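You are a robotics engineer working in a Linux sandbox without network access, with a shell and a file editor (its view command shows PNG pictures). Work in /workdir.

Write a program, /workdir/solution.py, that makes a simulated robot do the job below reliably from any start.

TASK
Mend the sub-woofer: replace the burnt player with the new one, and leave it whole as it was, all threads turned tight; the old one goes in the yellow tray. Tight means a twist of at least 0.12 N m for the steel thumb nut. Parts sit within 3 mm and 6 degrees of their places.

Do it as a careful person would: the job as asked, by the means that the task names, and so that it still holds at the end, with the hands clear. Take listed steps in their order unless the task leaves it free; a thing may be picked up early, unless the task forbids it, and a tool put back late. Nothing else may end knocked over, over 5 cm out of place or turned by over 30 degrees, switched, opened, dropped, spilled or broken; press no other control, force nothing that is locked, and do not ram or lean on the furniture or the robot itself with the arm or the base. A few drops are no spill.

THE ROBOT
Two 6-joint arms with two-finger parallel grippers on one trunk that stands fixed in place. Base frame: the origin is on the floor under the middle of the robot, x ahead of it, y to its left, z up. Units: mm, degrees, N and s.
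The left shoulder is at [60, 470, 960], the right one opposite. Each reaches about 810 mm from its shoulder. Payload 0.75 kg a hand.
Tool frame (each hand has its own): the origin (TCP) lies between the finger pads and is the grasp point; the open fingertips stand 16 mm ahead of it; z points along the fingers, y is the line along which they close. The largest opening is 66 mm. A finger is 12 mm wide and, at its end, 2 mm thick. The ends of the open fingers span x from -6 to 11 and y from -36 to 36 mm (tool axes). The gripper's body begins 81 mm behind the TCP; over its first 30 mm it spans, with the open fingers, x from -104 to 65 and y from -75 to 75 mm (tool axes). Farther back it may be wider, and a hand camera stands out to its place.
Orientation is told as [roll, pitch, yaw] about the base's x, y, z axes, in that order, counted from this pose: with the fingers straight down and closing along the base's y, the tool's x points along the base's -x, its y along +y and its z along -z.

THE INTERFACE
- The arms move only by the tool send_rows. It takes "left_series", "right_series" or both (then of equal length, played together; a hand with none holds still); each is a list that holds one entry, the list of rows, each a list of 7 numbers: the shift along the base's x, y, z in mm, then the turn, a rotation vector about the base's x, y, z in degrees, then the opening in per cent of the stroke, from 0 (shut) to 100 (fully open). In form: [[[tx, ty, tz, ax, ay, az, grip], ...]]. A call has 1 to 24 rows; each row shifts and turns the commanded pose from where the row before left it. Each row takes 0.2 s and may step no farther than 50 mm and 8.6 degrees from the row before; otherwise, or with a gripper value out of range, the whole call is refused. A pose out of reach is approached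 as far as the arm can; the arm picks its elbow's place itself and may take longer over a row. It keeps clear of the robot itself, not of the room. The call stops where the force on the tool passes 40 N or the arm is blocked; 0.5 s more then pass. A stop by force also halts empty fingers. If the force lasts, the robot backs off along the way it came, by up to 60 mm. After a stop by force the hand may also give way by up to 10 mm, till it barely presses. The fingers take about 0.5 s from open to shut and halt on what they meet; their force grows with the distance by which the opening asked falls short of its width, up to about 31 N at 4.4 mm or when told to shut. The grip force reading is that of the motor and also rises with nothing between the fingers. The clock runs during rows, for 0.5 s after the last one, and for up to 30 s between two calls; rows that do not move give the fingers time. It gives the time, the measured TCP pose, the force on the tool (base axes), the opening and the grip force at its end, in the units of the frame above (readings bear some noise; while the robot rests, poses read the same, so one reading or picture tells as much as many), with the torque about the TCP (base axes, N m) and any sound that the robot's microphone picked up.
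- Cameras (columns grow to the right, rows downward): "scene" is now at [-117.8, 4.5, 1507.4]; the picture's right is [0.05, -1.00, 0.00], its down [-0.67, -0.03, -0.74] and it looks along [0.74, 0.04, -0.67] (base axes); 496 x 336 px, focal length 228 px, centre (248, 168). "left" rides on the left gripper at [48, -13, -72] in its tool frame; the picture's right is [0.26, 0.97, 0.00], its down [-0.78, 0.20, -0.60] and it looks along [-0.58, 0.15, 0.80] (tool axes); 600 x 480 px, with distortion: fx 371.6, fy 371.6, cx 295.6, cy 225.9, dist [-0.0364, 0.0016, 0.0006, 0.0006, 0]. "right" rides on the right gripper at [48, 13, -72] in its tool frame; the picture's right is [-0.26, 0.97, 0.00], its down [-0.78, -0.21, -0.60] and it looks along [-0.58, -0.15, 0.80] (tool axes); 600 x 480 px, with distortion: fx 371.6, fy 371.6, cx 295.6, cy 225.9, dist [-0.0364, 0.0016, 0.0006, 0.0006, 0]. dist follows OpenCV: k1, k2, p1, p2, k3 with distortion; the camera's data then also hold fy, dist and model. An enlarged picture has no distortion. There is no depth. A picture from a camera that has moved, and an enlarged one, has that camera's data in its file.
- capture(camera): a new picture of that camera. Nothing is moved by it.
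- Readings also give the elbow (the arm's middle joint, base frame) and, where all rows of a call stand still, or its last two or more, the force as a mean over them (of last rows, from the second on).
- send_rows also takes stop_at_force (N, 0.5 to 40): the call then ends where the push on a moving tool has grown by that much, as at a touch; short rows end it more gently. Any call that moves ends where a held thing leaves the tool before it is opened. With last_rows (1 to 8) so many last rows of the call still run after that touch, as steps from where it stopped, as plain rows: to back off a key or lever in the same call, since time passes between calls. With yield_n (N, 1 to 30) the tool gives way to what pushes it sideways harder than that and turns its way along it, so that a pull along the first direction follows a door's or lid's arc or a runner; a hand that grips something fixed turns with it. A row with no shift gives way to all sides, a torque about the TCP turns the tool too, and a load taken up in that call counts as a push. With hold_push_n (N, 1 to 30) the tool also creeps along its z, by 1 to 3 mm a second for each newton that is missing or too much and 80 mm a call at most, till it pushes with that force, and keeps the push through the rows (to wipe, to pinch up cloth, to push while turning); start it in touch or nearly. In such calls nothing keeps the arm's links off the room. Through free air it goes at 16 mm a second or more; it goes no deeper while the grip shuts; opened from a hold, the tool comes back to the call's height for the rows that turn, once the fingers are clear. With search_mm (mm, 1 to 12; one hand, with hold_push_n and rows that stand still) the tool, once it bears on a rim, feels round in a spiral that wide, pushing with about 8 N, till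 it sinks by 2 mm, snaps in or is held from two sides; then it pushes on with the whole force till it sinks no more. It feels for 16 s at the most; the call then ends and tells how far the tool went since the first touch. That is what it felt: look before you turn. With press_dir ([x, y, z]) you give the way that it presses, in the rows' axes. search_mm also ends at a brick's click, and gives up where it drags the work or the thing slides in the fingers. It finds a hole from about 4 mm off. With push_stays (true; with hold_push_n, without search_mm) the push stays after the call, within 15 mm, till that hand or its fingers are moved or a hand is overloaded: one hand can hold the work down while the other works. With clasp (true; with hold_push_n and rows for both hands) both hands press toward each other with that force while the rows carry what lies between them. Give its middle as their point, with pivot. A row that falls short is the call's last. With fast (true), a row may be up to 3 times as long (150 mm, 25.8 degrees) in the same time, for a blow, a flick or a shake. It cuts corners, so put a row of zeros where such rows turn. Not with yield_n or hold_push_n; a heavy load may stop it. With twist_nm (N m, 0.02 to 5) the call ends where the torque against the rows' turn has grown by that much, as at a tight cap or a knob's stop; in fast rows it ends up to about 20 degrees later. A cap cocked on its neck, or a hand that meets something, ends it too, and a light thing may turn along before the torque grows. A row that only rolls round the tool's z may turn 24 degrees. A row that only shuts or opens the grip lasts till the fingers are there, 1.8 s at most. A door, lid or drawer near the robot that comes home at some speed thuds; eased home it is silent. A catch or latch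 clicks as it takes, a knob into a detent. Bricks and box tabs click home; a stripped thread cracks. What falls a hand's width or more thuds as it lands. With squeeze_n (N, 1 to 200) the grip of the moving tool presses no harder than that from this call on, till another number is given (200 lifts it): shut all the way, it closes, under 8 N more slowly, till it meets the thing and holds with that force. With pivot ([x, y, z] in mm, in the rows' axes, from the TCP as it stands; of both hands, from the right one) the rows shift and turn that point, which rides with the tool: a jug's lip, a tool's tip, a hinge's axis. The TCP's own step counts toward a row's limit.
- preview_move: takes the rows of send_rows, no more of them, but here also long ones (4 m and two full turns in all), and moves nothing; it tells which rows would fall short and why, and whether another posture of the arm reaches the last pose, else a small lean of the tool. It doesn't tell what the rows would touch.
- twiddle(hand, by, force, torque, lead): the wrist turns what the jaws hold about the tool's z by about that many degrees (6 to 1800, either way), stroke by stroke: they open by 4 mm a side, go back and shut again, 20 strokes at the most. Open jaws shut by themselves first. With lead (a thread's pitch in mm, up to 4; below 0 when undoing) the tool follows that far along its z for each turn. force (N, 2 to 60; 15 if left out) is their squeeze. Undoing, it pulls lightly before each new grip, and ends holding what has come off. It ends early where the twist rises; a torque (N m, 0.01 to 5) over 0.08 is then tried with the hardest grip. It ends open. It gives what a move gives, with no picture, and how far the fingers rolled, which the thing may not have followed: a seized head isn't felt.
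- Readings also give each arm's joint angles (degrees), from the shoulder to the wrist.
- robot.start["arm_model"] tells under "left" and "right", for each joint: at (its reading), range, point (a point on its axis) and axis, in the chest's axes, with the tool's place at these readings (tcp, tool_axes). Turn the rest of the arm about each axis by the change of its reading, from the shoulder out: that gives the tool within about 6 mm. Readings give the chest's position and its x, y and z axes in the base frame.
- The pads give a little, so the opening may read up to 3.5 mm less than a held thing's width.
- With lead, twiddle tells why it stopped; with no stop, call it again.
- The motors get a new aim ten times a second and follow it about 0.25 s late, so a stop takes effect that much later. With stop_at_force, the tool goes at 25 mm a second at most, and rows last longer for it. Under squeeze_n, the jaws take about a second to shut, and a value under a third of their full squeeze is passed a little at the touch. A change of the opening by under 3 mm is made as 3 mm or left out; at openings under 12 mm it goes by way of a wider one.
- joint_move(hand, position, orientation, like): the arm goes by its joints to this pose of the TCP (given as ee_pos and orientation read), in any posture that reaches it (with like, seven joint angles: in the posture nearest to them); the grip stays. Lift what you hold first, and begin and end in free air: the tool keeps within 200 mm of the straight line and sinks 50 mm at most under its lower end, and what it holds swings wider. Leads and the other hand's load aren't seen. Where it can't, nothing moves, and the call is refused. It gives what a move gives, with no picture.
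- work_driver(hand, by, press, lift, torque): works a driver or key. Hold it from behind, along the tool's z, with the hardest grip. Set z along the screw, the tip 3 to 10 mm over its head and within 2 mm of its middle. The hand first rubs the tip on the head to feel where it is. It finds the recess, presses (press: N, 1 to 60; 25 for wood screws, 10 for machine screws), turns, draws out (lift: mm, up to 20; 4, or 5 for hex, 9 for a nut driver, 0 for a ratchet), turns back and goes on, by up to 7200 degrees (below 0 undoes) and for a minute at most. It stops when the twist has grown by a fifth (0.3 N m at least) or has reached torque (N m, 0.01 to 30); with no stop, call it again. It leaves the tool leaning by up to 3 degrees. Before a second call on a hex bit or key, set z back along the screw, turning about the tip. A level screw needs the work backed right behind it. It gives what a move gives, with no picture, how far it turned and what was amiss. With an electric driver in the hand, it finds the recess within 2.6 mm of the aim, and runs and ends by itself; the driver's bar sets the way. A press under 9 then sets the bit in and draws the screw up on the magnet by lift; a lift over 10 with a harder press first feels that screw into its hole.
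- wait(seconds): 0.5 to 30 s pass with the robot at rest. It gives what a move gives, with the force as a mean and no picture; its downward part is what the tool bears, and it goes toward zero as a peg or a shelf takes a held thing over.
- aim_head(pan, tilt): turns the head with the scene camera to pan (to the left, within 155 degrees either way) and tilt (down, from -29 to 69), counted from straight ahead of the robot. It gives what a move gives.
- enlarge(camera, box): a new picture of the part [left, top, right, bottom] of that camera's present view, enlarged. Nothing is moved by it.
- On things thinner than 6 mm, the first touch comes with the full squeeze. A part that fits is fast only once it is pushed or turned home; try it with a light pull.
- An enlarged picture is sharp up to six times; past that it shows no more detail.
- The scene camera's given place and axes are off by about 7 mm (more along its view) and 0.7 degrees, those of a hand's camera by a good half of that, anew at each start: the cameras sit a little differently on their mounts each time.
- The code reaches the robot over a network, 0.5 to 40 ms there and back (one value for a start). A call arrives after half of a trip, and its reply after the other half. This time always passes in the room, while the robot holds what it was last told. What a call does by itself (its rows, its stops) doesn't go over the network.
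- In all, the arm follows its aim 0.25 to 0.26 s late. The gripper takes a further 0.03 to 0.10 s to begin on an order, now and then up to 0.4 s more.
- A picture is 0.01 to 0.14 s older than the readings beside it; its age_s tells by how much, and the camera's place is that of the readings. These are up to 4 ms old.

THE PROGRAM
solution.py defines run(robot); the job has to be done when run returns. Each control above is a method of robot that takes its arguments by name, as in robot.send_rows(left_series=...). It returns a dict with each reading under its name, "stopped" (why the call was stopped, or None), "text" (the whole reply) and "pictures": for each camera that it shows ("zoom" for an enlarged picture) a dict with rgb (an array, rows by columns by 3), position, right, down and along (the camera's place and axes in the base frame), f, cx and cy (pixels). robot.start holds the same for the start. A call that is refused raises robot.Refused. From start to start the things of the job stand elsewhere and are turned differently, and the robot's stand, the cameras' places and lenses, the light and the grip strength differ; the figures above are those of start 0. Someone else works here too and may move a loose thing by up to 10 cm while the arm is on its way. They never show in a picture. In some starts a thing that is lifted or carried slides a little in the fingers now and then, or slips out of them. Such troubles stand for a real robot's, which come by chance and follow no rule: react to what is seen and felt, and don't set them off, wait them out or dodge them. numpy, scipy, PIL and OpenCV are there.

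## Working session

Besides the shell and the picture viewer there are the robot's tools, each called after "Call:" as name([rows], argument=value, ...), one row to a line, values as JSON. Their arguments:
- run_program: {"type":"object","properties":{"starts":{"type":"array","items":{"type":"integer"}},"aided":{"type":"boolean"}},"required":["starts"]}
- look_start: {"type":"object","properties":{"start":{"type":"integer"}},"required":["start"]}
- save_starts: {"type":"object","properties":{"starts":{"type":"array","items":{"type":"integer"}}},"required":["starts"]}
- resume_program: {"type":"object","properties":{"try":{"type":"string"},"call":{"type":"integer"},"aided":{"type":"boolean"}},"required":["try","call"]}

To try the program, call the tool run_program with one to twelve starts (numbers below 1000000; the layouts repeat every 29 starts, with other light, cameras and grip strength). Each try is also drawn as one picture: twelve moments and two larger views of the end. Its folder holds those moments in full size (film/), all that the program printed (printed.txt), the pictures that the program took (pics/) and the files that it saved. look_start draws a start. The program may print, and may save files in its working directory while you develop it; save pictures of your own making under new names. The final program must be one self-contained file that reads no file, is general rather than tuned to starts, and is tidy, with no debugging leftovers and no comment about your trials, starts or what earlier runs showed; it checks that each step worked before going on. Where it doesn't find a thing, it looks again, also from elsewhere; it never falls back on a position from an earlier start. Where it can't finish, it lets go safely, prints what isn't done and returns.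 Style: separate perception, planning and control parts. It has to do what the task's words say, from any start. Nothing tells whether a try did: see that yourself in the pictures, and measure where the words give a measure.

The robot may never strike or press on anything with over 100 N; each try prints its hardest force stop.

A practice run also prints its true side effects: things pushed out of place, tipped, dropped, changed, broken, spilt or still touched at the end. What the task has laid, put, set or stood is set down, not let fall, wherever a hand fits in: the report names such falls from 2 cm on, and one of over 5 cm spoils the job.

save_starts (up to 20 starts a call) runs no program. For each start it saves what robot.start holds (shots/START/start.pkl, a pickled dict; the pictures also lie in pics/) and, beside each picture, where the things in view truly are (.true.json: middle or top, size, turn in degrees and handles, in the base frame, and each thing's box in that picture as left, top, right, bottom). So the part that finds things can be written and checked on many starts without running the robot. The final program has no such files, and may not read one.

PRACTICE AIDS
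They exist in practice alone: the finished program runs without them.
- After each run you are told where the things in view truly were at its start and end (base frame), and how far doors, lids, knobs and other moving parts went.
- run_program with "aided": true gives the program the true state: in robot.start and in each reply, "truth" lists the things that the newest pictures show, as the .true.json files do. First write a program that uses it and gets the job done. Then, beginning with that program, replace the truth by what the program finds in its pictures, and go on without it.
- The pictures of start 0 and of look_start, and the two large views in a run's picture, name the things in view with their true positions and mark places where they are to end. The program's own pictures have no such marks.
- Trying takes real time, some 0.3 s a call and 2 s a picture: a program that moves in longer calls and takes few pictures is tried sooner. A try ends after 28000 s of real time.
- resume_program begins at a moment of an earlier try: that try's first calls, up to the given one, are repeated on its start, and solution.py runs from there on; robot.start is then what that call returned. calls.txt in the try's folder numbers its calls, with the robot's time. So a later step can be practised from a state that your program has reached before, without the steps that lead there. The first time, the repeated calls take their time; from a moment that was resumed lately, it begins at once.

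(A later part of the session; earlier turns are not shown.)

```bash
cd /workdir && ls && cat exp/drop.py && cat exp/common.py && cat mk.sh && wc -l src/*
```

```text
__pycache__
dev.py
exp
mk.sh
old
pics
runs
shots
solution.py
src
start0
tools
view
vis0.py
ATTEMPTS=6
DONE=set(); RNG=np.random.default_rng()
DROPS={'5':(5,160),'8':(-35,110),'11':(-35,110),'15':(5,160)}
@hook(Hand,'come_down')
def _(f,h,way,aim):
    k=CTX[-1]
    if h.load and k in DROPS and k not in DONE and len(way)>10:
        box=h.calibration.box(); y=RNG.uniform(*DROPS[k]); ys=np.array([(inv(box)@w@inv(h.read)@h.load.pose)[1,3] for w in way])
        ys=np.array([(inv(box)@shift(*gap(h.pose,h.read)[:3])@w@pose((inv(h.read)@h.pose)[:3,:3])@h.load.local)[1,3] for w in way])
        c=np.flatnonzero((ys[:-1]-y)*(ys[1:]-y)<0)
        if len(c):
            DONE.add(k); i=c[0]; s=(y-ys[i])/(ys[i+1]-ys[i]); h.follow(way[:i+1]+[moved(way[i],s*gap(way[i+1],way[i]))],0)
            say('** DROP',h.load.name,apply(inv(box),h.load.pose[:3,3])); h.send([STILL]*5,[min(100,(h.opening+6)/.66)]*2+[0.]*3)
    return f(h,way,aim)
@hook(Eyes,'find_again')
def _(f,s,p):
    try: f(s,p)
    finally:
        t=[t for t in PX.truth or [] if p.name[-5:] in t['name'] and 'centre' in t]; B=inv(s.bench.woofer.pose)
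        if p in s.bench.flat: say('** found',apply(B@p.pose,p.height/2*UP).round(),rotvec(slope(p.pose))[:2].round(),round(heading(B@p.pose)),'true',*[(apply(B,t['centre']).round(),t.get('tilt')) for t in t])
# ---------------------------------------------------------------- development harness
import sys, pickle, functools, traceback
np.set_printoptions(precision=1, suppress=True, linewidth=200)
LOG=[]; CTX=[]; STATE=None; STOP=99; CALLS0=0
def extra(r): return [l for l in r['text'].split('\n') if not l.startswith(('left_','right_','left joints','right joints','time','chest','head ','stops so far'))]
class Proxy:
    def __init__(s,r,n=0): s.r=r; s.n=n; s.t=0; s.start=r.start; s.Refused=r.Refused; s.truth=None; s.rows=open('rows.txt','w')
    def __getattr__(s,k):
        def f(**a):
            r=getattr(s.r,k)(**a); s.n+=1; s.t=r.get('time',s.t)
            if r.get('pictures'): s.pic=list(r['pictures'].values())[0]; s.truth=r.get('truth')
            s.last=r
            if k=='send_rows' and extra(r): say('  !',r['stopped'],*extra(r))
            return r
        return f
    def __reduce__(s): return (get_proxy,())
def get_proxy(): return PX
FULL=open('full.txt','w')
def say(*a):
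    print('%4d %4.0f'%(PX.n,PX.t),*a,file=FULL,flush=True)
    if LOUD or '**' in str(a[0]) or a[0]=='END': print(PX.n,'s'+CTX[-1],*a)
LOUD=False; Shape.bores=[]
def tru(*names):
    for t in PX.truth or []:
        if 'centre' in t and any(n in t['name'] for n in names): say('    true',t['name'],t['centre'],t.get('yaw'),t.get('tilt'),t.get('foot_top_z'))
def hook(cls,name):
    def deco(g):
        f=getattr(cls,name); setattr(cls,name,functools.wraps(f)(lambda *a,**k:g(f,*a,**k)))
    return deco
def tipbox(h): return apply(inv(h.calibration.box())@h.pose,(0,0,16))
def keep(view,tag):
    p=dict(PX.pic); p['rgb']=cv2.imencode('.png',view.rgb)[1]
    view.log=dict(tag=CTX[-1]+':'+tag,n=PX.n,pic=p,pose=view.pose,screens=list(view.screens),truth=PX.truth,fits=[]); LOG.append(view.log); return view
@hook(Eyes,'through')
def _(f,s,h,of_load=False):
    v=keep(f(s,h,of_load),'load' if of_load else h.side); v.log.update(tool=h.pose,mount=s.calibration.mount(h.side),box=s.calibration.box(),opening=h.opening); return v
@hook(Eyes,'scene')
def _(f,s,*a): return keep(f(s,*a),'scene')
_refine=refine; BEST=[]
def refine(view,shape,*a,**k):
    f=_refine(view,shape,*a,**k); BEST.append((f.merit,f,view,shape)); return f
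def best():
    m,f,v,sh=max(BEST,key=lambda b:b[0]); v.log['fits'].append((sh,f.T)); return 'm%.2f n%d'%(m,f.count)
@hook(Eyes,'sight')
def _(f,s,h,*a):
    BEST.clear(); b=s.calibration.box()
    try: return f(s,h,*a)
    finally:
        t=best(); d=gap(s.calibration.box(),b)[[0,1,2,5]]
        if norm(d)>2.5 and CTX[-1]!='0' or float(t[1:5])<.58: say('  sight',t,d)
_bs=best_standing; SC=[0]
def best_standing(view,shape,*a,**k):
    r=_bs(view,shape,*a,**k); SC[0]=r[0]
    if r[1] is not None: view.log['fits'].append((shape,inv(view.pose)@r[1]))
    return r
@hook(Eyes,'accept')
def _(f,s,v,p,*a,**k):
    b=p.pose; r=f(s,v,p,*a,**k); say('  see',p.name,'%.2f'%SC[0],r and (p.pose[:3,3] if b is None else gap(p.pose,b)[[0,1,2,5]]),*(['tilt',rotvec(slope(p.pose))[:2],'box',apply(inv(s.bench.woofer.pose),p.pose[:3,3])] if r and (tilt(p.pose)>7 or len(a)>2 and a[1]==10) else [])); return r
@hook(Eyes,'check_load')
def _(f,s,h,p,held,**k):
    BEST.clear(); r=f(s,h,p,held,**k); say('  load',best(),gap(r@shift(*p.hold),held@shift(*p.hold)),'w',h.opening); return r
@hook(Hand,'send')
def _(f,h,steps,*a,**k):
    try: return f(h,steps,*a,**k)
    finally: print(PX.n,PX.t,h.side[0],len(steps),np.sum(steps,0),'tip',tipbox(h),'F',h.force,'Tz %.2f'%h.twist,'w',h.opening,'lag',gap(h.aim,h.read)-h.free_lag,*extra(PX.last),file=PX.rows,flush=True); h.fmin=min(getattr(h,'fmin',0),h.force[2])
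@hook(Hand,'sink')
def _(f,h,g,*a,**k): r=f(h,g,*a,**k); say('  sink left %.1f'%r,'xy',h.miss(g)[:2],'F',h.force); return r
@hook(Hand,'pull')
def _(f,h,*a): h.fmin=0; r=f(h,*a); say('  pull',a,r,'Fmin',h.fmin,'w',h.opening) if h.grip==0 or h.fmin<-7 else None; return r
@hook(Hand,'press')
def _(f,h,*a): z=h.pose[2,3]; r=f(h,*a); say('  press',r,'F',h.force,'dz %.1f'%(h.pose[2,3]-z),'strain %.0f'%h.strain); return r
TW=[]
@hook(Hand,'wind')
def _(f,h,*a): n=PX.n; r=f(h,*a); TW.append('%.0f%s'%(100*r,'|'*(a[1]>9))); return r
@hook(Skills,'tighten')
def _(f,*a):
    TW.clear()
    try: f(*a)
    finally: say('  twists',*TW)
@hook(Mishap,'__init__')
def _(f,s,*a): f(s,*a); say('  no room' if isinstance(s,NoRoom) else '  ** MISHAP',*a,[x.name for x in traceback.extract_stack() if x.name not in('<lambda>','_','__init__')][-3:])
@hook(Skills,'grasp')
def _(f,s,h,p,*a):
    f(s,h,p,*a)
    if GRASP_PICS: v=s.eyes.through(h); v.log.update(tag='grasp '+p.name,part=p.pose)
GRASP_PICS=False
@hook(Hand,'settle')
def _(f,h,g,*a):
    n=PX.n; f(h,g,*a)
    if PX.n-n>3: say('  settle',PX.n-n,h.miss(g),gap(g,h.pose)[3:],'slack %.0f'%h.arm.slack(h.read))
@hook(Planner,'leg')
def _(f,s,p,*a):
    g=f(s,p,*a)
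    if not p.plumb or not g.last or g.makeshift: say('  leg',g.side,'stance',rotvec(g.stance),'lean',round(180-tilt(g.grasp)),g.makeshift,g.target[:2,3],round(heading(g.target)),g.last)
    return g
class Pk(pickle.Pickler):
    def persistent_id(s,o):
        if isinstance(o,Proxy): return 'PX'
        if isinstance(o,type) and globals().get(o.__name__) is o and o.__module__==Proxy.__module__: return o.__name__
class Un(pickle.Unpickler):
    def persistent_load(s,i): return globals()[i]
def save(o,name):
    with open(name,'wb') as f: Pk(f).dump(o)
def after(job): pass
def run(robot):
    global PX
    import io, zlib
    PX=Proxy(robot); first=0
    if STATE:
        job,first,PX.n=Un(io.BytesIO(zlib.decompress(STATE))).load()
        for h in job.hands.values():
            if h.side+'_ee_pos' in robot.start: h.note(robot.start)
        job.planner.shunned=[]; job.bench.flat=[job.bench.panel,job.bench.frame]
        fresh=Bench(job.eyes.calibration)
        for a,b in zip([job.bench.woofer]+job.bench.parts,[fresh.woofer]+fresh.parts):
            a.__dict__={**b.__dict__,**{k:v for k,v in a.__dict__.items() if k in('carrier','local','seated')}}
    else: job=Job(PX)
    try:
        for k,(name,f,a) in enumerate(job.steps()):
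            if k<first: continue
            if k>=STOP: break
            CTX.append(str(k)); say('STEP',k,name)
            job.attempt(f,*a) if hasattr(job,'attempt') else f(*a)
            save((job,k+1,PX.n),'state%d.pkl'%(k+1))
        CTX.append('x'); say('END'); after(job)
    except Exception: print(''.join(traceback.format_exc().splitlines(True)[-1 if isinstance(sys.exc_info()[1],Mishap) else -7:]))
    finally: save(LOG,'log.pkl')
#!/bin/bash
# mk.sh exp_file|- [run step]: dev build, resuming before that step.  mk.sh final: plain build
cd /workdir
if [ "$1" = final ]; then cat src/*.py | sed -e :a -e '/^\n*$/{$d;N;ba' -e '}' > solution.py; else
cat src/*.py exp/common.py > solution.py; [ "$1" != - ] && cat $1 >> solution.py
if [ -n "$2" ]; then python3 -c "import zlib;print('STATE=',zlib.compress(open('runs/$2/state$3.pkl','rb').read()))" >> solution.py; grep -E "STEP $3 |END" $(ls runs/$2/full.txt runs/$2/printed.txt 2>/dev/null| head -1) | head -1; fi; fi
python3 -m py_compile solution.py
   101 src/a_geometry.py
   413 src/b_vision.py
   135 src/c_shapes.py
   139 src/d_world.py
   141 src/e_model.py
    50 src/f_ground.py
   317 src/g_plan.py
   283 src/h_hand.py
   265 src/i_eyes.py
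   264 src/j_skills.py
   190 src/k_job.py
  2298 total
```

```bash
cd /workdir && cat src/k_job.py src/j_skills.py
```

```text
# ======================================================================================
# The job
# ======================================================================================

ATTEMPTS = 8


class Job:
    def __init__(self, robot):
        arms = {side: Kinematics(robot.start, side) for side in ("left", "right")}
        calibration = Calibration(arms, shift(z=TABLE_GUESS))
        self.bench = Bench(calibration)
        self.hands = {side: Hand(robot, side, calibration) for side in arms}
        self.eyes = Eyes(robot, self.bench, self.hands, calibration)
        self.planner = Planner(self.bench, arms)
        self.skills = Skills(self.bench, self.hands, self.eyes, self.planner)
        self.home = None

    def steps(self):
        bench = self.bench
        first, second = bench.nuts
        return [("find the things", self.survey, ()),
                ("bring the sub-woofer within reach", self.make_room, ()),
                *[(f"pull off {knob.name}", self.park, (knob,)) for knob in bench.knobs],
                ("lift off the face panel", self.park, (bench.panel,)),
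                *[(f"undo {nut.name}", self.remove_nut, (nut,)) for nut in bench.nuts],
                ("lift off the clamp frame", self.remove_frame, ()),
                ("put the burnt player in the tray", self.discard, ()),
                ("put in the new player", self.insert, (bench.new,)),
                ("put back the clamp frame", self.insert, (bench.frame,)),
                (f"screw on {first.name}", self.screw_on, (first, False)),
                (f"screw on and tighten {second.name}", self.screw_on, (second, True)),
                (f"tighten {first.name}", self.screw_on, (first, True)),
                ("press the face panel home", self.push_on, (bench.panel, (12, 0, 32))),
                *[(f"press {knob.name} home", self.push_on, (knob, knob.height * UP)) for knob in bench.knobs],
                ("slide the sub-woofer back", self.slide_back, ())]

    def attempt(self, step, *arguments):
        """Does a step; after a mishap it backs off, looks for what has gone, and tries again."""
        trouble = None
        for _ in range(ATTEMPTS):
            try:
                if trouble:
                    for hand in self.hands.values():
                        hand.withdraw()
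                if isinstance(trouble, Lost):
                    self.eyes.find_again(trouble.part)
                return step(*arguments)
            except Mishap as mishap:
                trouble = mishap
        raise trouble

    def give_up(self):
        """Sets down what is held, and takes the hands clear."""
        for hand in self.hands.values():
            with suppress(Mishap):
                hand.withdraw()
                if hand.load:
                    self.skills.put_aside(hand.load)
            with suppress(Mishap):
                hand.retire()

    # ---- the steps

    def survey(self):
        self.eyes.survey()
        self.home = self.bench.woofer.pose

    def make_room(self):
        woofer = self.bench.woofer
        self.eyes.review(woofer.pose[:3, 3])
        for slack in np.linspace(EASY_SLACK, LEAST_SLACK + 12, 4):
            with suppress(NoRoom):
                place = self.unhindered(lambda: self.planner.working_place(slack))
                return self.skills.slide(place) if norm(gap(place, woofer.pose)) > 5 else None
        raise NoRoom("the sub-woofer can't be brought within reach")

    def unhindered(self, plan):
        """Books places by a plan. If only the new player stands in its way, that is moved aside."""
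        new = self.bench.new
        self.planner.booked.clear()
        with suppress(NoRoom):
            return plan()
        place, new.local = new.local, None
        try:
            result = plan()
        finally:
            new.local = place
        spots = self.planner.free_spots(new, range(0, 360, 30), 20, 20)
        self.lay(new, None, spots, [max(350 - norm(gap(spot, self.bench.woofer.pose)[:2]), 0) / 3 for spot in spots])
        return result

    def lay(self, part, base, places, prices=0., loosen=None):
        hand, target = self.skills.bring(part, lambda: base.pose @ np.array(places) if base else places, prices, loosen)
        self.skills.set_down(hand, base, target)
        return hand

    def park(self, part):
        """Pulls a push fit off and lays it on the table, leaving room for the face panel."""
        def book():
            return [self.planner.book(other) for other in dict.fromkeys((self.bench.panel, part))][-1]

        if not self.bench.on_table(part):
            self.eyes.review(self.unhindered(book)[:3, 3])
            self.lay(part, None, [self.unhindered(book)], loosen=self.skills.unplug)

    def remove_nut(self, nut):
        place = shift(-32 + .75 * (nut.seat[0, 3] - CRADLE[0]), -2, DECK)
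        self.lay(nut, self.bench.woofer, [place @ spin(angle) for angle in (-90, 90)], loosen=self.skills.unscrew)

    def remove_frame(self):
        """Lays the clamp frame on the face panel with one end on the port's ring, so that the fingers can reach under it."""
        frame, propped = self.bench.frame, shift(-52, 0, 5.7) @ pose(turn((0, -5.15, 0)))
        places = [shift(*PORT, PANEL_TOP - DECK) @ spin(aside) @ propped @ spin(angle) for aside, angle in grid((-22, 22), (0, 180))]
        if frame.seated:
            with suppress(NoRoom):
                self.lay(frame, self.bench.panel, places)
        if frame.carrier is not None:
            self.skills.put_aside(frame)

    def discard(self):
        old, tray, angles = self.bench.old, self.bench.tray, grid((0, 180), (0, -15, 15, -30, 30))
        self.eyes.review(tray.pose[:3, 3])
        hand = self.lay(old, tray, [shift(z=TRAY_FLOOR) @ spin(angle) for angle in angles.sum(1)], np.abs(angles[:, 1]))
        self.eyes.locate(hand, tray)
        corners = apply(inv(tray.pose) @ old.pose, np.concatenate(old.shape.corners))
        if (np.abs(corners[:, :2]) > tray.half + 5).any():
            raise Mishap("the burnt player is not in the tray")

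    def insert(self, part):
        if not part.seated:
            places = [part.seat @ spin(angle) for angle in range(0, 360, part.period)]
            hand = self.skills.mate(part, places, part.depth, 2)
            self.skills.release(hand, self.bench.woofer)
            self.check_seat(hand, part)

    def push_on(self, part, spot):
        """Presses a push fit home: in the grip, and if that is not enough, with the fingertips on a spot."""
        self.park(part)  # where an earlier attempt has gone wrong
        if part is self.bench.panel:  # it hides the sub-woofer from the hand that carries it
            self.eyes.inspect(self.skills.call_hand(self.planner.worker))
        hand = self.skills.mate(part, [part.seat], part.depth, 5)
        home = hand.press(26)
        self.skills.release(hand, self.bench.woofer)
        self.check_seat(hand, part)
        if not home and not self.skills.push_home(hand, part, spot):
            raise Mishap(f"the {part.name} does not go home")

    def check_seat(self, hand, part):
        if part is self.bench.panel:
            self.bench.seat(part)
        self.eyes.confirm(hand, part)
        error = self.bench.off_seat(part)
        if norm(error[:2]) > 3 or abs(error[2]) > 5 or part.period and abs(wrap(error[5], part.period)) > 5:
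            raise Mishap(f"the {part.name} does not sit in its place")
        self.bench.seat(part)

    def screw_on(self, nut, tight):
        skills = self.skills
        if nut.seated:
            leg = self.planner.leg(nut, [nut.pose])
            hand, hold = skills.call_hand(leg.side), leg.grasp
            skills.grasp(hand, nut, spin(-STROKE_TURN / 2) @ hold)
            hand.ease()
        else:
            hand, hold = skills.start_nut(nut)
        if nut.proud:
            skills.spin_nut(hand, nut, hold, -nut.proud / THREAD_PITCH)
        if tight:
            skills.tighten(hand, nut, hold)
        skills.let_go(hand, nut)

    def slide_back(self):
        if norm(gap(self.home, self.bench.woofer.pose)) > 15:
            self.eyes.review(self.home[:3, 3])
            self.skills.slide(self.home)
        for hand in self.hands.values():
            hand.retire()


def run(robot):
    job = Job(robot)
    steps = job.steps()
    for index, (_, step, arguments) in enumerate(steps):
        try:
            job.attempt(step, *arguments)
        except Mishap as mishap:
            job.give_up()
            print(f"Stopped, as {mishap}. Not done: {'; '.join(name for name, _, _ in steps[index:])}.")
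            return
# ======================================================================================
# Control: handling the parts
# ======================================================================================

STROKE_TURN = 44.  # what the fingers can turn a nut by without touching the player
TIGHT = .12  # N m


class Skills:
    def __init__(self, bench, hands, eyes, planner):
        self.bench, self.hands, self.eyes, self.planner = bench, hands, eyes, planner

    def call_hand(self, side):
        for hand in self.hands.values():
            if hand.side != side:
                hand.retire()
        return self.hands[side]

    # ---- picking and placing

    def grasp(self, hand, part, hold):
        """Shuts the fingers on a part, with the tool at `hold` in the part's frame."""
        over = max(part.height - part.hold[2], 8)
        hand.grip = 100 * part.gape / Hand.STROKE
        hand.travel(shift(z=over + 18) @ part.pose @ hold)
        self.eyes.confirm(hand, part)
        goal, across = part.pose @ self.planner.deepened(hand.arm, part, hold), 1.3 if part.period else .8
        if part.gape < part.width + 10:
            hand.settle(shift(z=over + 4) @ goal, across, 3)
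            across = 2.2
        hand.settle(goal, across, 1.2)
        hand.set_grip(0)
        if not -2 < hand.opening - part.width < 4:
            hand.set_grip(part.gape)
            raise Lost(part)

    def size_up(self, hand, part, hold):
        """Measures how a part that is still standing sits in the shut fingers."""
        slid = apply(inv(hand.pose) @ part.pose, part.hold) - apply(inv(hold), part.hold)
        part.gripped = self.eyes.check_load(hand, part, shift(slid[0], 0, slid[2]) @ inv(hold), standing=True)

    def lift(self, hand, part, height):
        """Draws the grasped part straight up by a height, and takes it along."""
        if height > 0 and not hand.pull(height, 16, 3.5):
            raise Mishap(f"the {part.name} does not come off")
        if hand.opening < part.width - 4:
            raise Lost(part)
        part.place(hand.pose @ part.gripped, hand)
        hand.load = part
        hand.rise(15)

    def pick(self, hand, part, hold):
        stance = part.leg.stance
        self.planner.shunned.append(part.pose @ stance @ hold)
        self.grasp(hand, part, stance @ hold)
        part.local = part.local @ stance
        self.size_up(hand, part, hold)
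        self.lift(hand, part, part.depth + 1 if part.seated else 5)
        self.planner.shunned.pop()

    def unplug(self, hand, part, hold):
        """Pulls a push fit off. If the cabinet starts to come along, the other hand holds it down."""
        self.grasp(hand, part, hold)
        self.size_up(hand, part, hold)
        start = hand.pose
        if not hand.pull(6, 34):
            with self.held_down(hand, part):
                if not hand.pull(6, 36, 6):
                    raise Mishap(f"the {part.name} does not come off")
                hand.ease()
        self.lift(hand, part, part.depth + 1 + hand.miss(start)[2])

    @contextmanager
    def held_down(self, puller, part):
        helper = next(hand for hand in self.hands.values() if hand is not puller)
        spot = self.planner.steadying(helper.arm, part, puller.pose)
        near, far = shift(z=10) @ spot, shift(z=10) @ spot @ shift(z=-110)
        helper.grip = 0.
        helper.travel(far)
        try:
            helper.glide(near)
            helper.free_lag = gap(helper.aim, helper.read)
            if abs(helper.sink(spot)) > 5:
                raise Mishap("the sub-woofer's top was not felt")
            helper.bear_down(28)
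            yield
        finally:
            helper.ease()
            helper.glide(near)
            helper.glide(far)
            helper.grip = 100.
            helper.retire()

    def offer(self, hand, base, target, depth=0., aside=(0, 0)):
        """Lowers the load onto a target that rides on `base`; gives how high over it the load stopped."""
        part = hand.load
        relative = inv(base.pose) @ target if base else None
        hand.travel(shift(z=depth + 22) @ target @ inv(part.local))
        part.local = self.eyes.check_load(hand, part, part.gripped)
        if base:
            if part is not self.bench.panel and base is not self.bench.tray:
                self.eyes.confirm(hand, base)
            target = base.pose @ relative
        goal = target @ inv(part.local) @ shift(*aside)
        hand.settle(shift(z=depth + 5) @ goal, .4 if depth and base is self.bench.woofer else 1.5, 2)
        return hand.sink(goal, steer_above=depth - 2)

    def mate(self, part, places, depth, play):
        """Lowers a part onto its mates till it is within `play` of one of its places; gives the hand."""
        woofer = self.bench.woofer
        hand, target = self.bring(part, lambda: woofer.pose @ np.array(places))
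        place = inv(woofer.pose) @ target
        for aside in ((0, 0), (0, 0), (1.5, 0), (-1.5, 0), (0, 1.2), (0, -1.2))[:4 if part.period else 6]:
            if self.offer(hand, woofer, woofer.pose @ place, depth, aside) < play:
                return hand
            hand.rise(depth + 5)
        self.put_aside(part)
        raise Mishap(f"the {part.name} does not go into its place")

    def push_home(self, hand, part, spot):
        """Presses on a spot of a part with the shut fingertips; tells whether it is home."""
        tools = part.pose @ grasps(part)[0]
        goal = pose(tools[np.abs(hand.arm.roll(tools)).argmin(), :3, :3], apply(part.pose, spot)) @ shift(-2, 0, -TIP)
        hand.grip = 0.
        hand.travel(shift(z=20) @ goal)
        hand.settle(shift(z=6) @ goal, 1.5, 2)
        hand.sink(goal)
        home = hand.press(33) or hand.miss(goal)[2] > -1
        hand.rise(25)
        return home

    def let_go(self, hand, part):
        hand.set_grip(part.gape)
        hand.rise(max(part.height - part.hold[2], 8) + 20)

    def release(self, hand, carrier, sloping=np.eye(4)):
        part = hand.load
        hand.ease(0)
        part.place(level(part.pose) @ sloping, carrier)
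        hand.load = None
        self.let_go(hand, part)
        if tilt(hand.pose) < 165:
            self.eyes.look_at(hand, apply(part.pose, part.height * UP), 160)

    def bring(self, part, goals, prices=0., loosen=None):
        """Gets a part into a hand that can put it at one of the goals(); gives the hand and that goal."""
        for _ in range(4):
            leg = self.planner.leg(part, goals(), prices)
            hand = self.call_hand(leg.side)
            if part.carrier is None:
                self.eyes.locate(hand, part)
                leg = self.planner.leg(part, goals(), prices)
                hand = self.call_hand(leg.side)
            if not part.held:
                part.leg = leg
                (loosen if part.seated and loosen else self.pick)(hand, part, leg.grasp)
                leg = self.planner.leg(part, goals(), prices)
            if leg.last:
                return hand, leg.target
            self.set_down(hand, None, leg.target)
        raise Mishap(f"the {part.name} could not be passed on")

    def set_down(self, hand, base, target):
        part = hand.load
        if abs(self.offer(hand, base, target, base.height if base is self.bench.tray else 0)) > 7.5:
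            raise Mishap(f"the place for the {part.name} is not free")
        self.release(hand, base if base is self.bench.woofer else None, slope(target))
        self.eyes.confirm(hand, part)

    def put_aside(self, part):
        """Sets a held part down on the nearest free place of the table."""
        spots = self.planner.free_spots(part, range(0, 360, 20), 15, 20)
        hand, spot = self.bring(part, lambda: spots, [norm(gap(spot, part.pose)[:2]) / 10 for spot in spots])
        self.set_down(hand, None, spot)

    # ---- the sub-woofer as a whole

    def slide(self, goal):
        """Slides the closed sub-woofer over the table by the ring of its port."""
        woofer = self.bench.woofer
        side, hold = self.planner.slide(goal)
        hand = self.call_hand(side)
        self.grasp(hand, woofer, hold)
        hold = inv(woofer.pose) @ hand.pose
        try:
            hand.ease()
            hand.drag(goal @ hold)
            hand.ease()
        finally:
            self.eyes.calibration.move_box(hand.pose @ inv(hold))
        hand.set_grip(woofer.gape)
        hand.rise(35)
        self.eyes.inspect(hand)

    # ---- threads

    @staticmethod
    def on_stud(nut, angle, hold):
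        """The tool's pose on a nut that is turned by an angle. The fingertips stay low as the nut rises."""
        return shift(z=-1 - .6 * nut.proud) @ nut.pose @ spin(angle) @ hold

    def spin_nut(self, hand, nut, hold, turns):
        """Turns a nut on its stud, below zero downward; stops early where it gets tight."""
        angle = np.sign(turns) * STROKE_TURN
        for count in range(round(180 * turns / angle)):
            hand.stroke(angle, self.on_stud(nut, angle / 2, hold), 2)
            self.bench.seat(nut, np.clip(nut.proud + THREAD_PITCH * angle / 180, 0, THREAD_LENGTH))
            if hand.opening < nut.width - 4:
                self.grasp(hand, nut, spin(angle / 2) @ hold)
                hand.ease()
            if count % 3 == 2:
                self.eyes.sight(hand)
            if angle < 0 and hand.twist > TIGHT and hand.wind(0, TIGHT) > TIGHT:
                return self.bench.seat(nut)

    def unscrew(self, hand, nut, hold):
        """Turns a nut till it comes off its stud, and lifts it."""
        self.grasp(hand, nut, spin(STROKE_TURN / 2) @ hold)
        hand.ease()
        self.spin_nut(hand, nut, hold, max((THREAD_LENGTH - nut.proud) / THREAD_PITCH, .25))
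        for _ in range(10):
            start = hand.pose
            if hand.pull(3, 9):
                nut.local = shift(z=-hand.miss(start)[2]) @ nut.local @ spin(STROKE_TURN / 2)
                self.size_up(hand, nut, hold)
                return self.lift(hand, nut, nut.depth + 1)
            self.spin_nut(hand, nut, hold, .5)
        raise Mishap(f"the {nut.name} does not come off")

    def start_nut(self, nut):
        """Sets a nut on its stud and turns it till the thread holds; gives the hand and its grasp."""
        places = [shift(z=THREAD_LENGTH) @ nut.seat @ spin(angle - STROKE_TURN / 2) for angle in (0, 180)]
        hand = self.mate(nut, places, nut.depth - THREAD_LENGTH, 2.5)
        hand.load = None
        self.bench.seat(nut, THREAD_LENGTH)
        hold = min(grasps(nut)[0], key=lambda hold: norm(gap(nut.pose @ hold, hand.pose)))
        for _ in range(3):
            hand.ease()
            self.spin_nut(hand, nut, hold, -2)
            start = hand.pose
            if not hand.pull(3, 8):
                return hand, hold
            hand.sink(start)
            self.bench.seat(nut, THREAD_LENGTH)
        raise Mishap(f"the {nut.name} does not catch its thread")

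    def tighten(self, hand, nut, hold):
        """Turns a nut down in small steps till it has taken more than the twist asked for in several strokes.
        The last step of a stroke doesn't count, as a finger may brush the player there."""
        firm = 0
        for count in range(30):
            hand.stroke(-STROKE_TURN, self.on_stud(nut, -STROKE_TURN / 2, hold), shares=())
            twist = 0.
            for _ in range(4):
                twist = max(twist, hand.wind(STROKE_TURN / 5, 1.1 * TIGHT))
                if firm > 1 and twist > (1.7 if firm == 2 else 1.1) * TIGHT:
                    return
            firm += twist > 1.1 * TIGHT
            hand.wind(STROKE_TURN / 5, np.inf)
            if count % 4 == 3:
                self.eyes.sight(hand)
        raise Mishap(f"the {nut.name} does not get tight")
```

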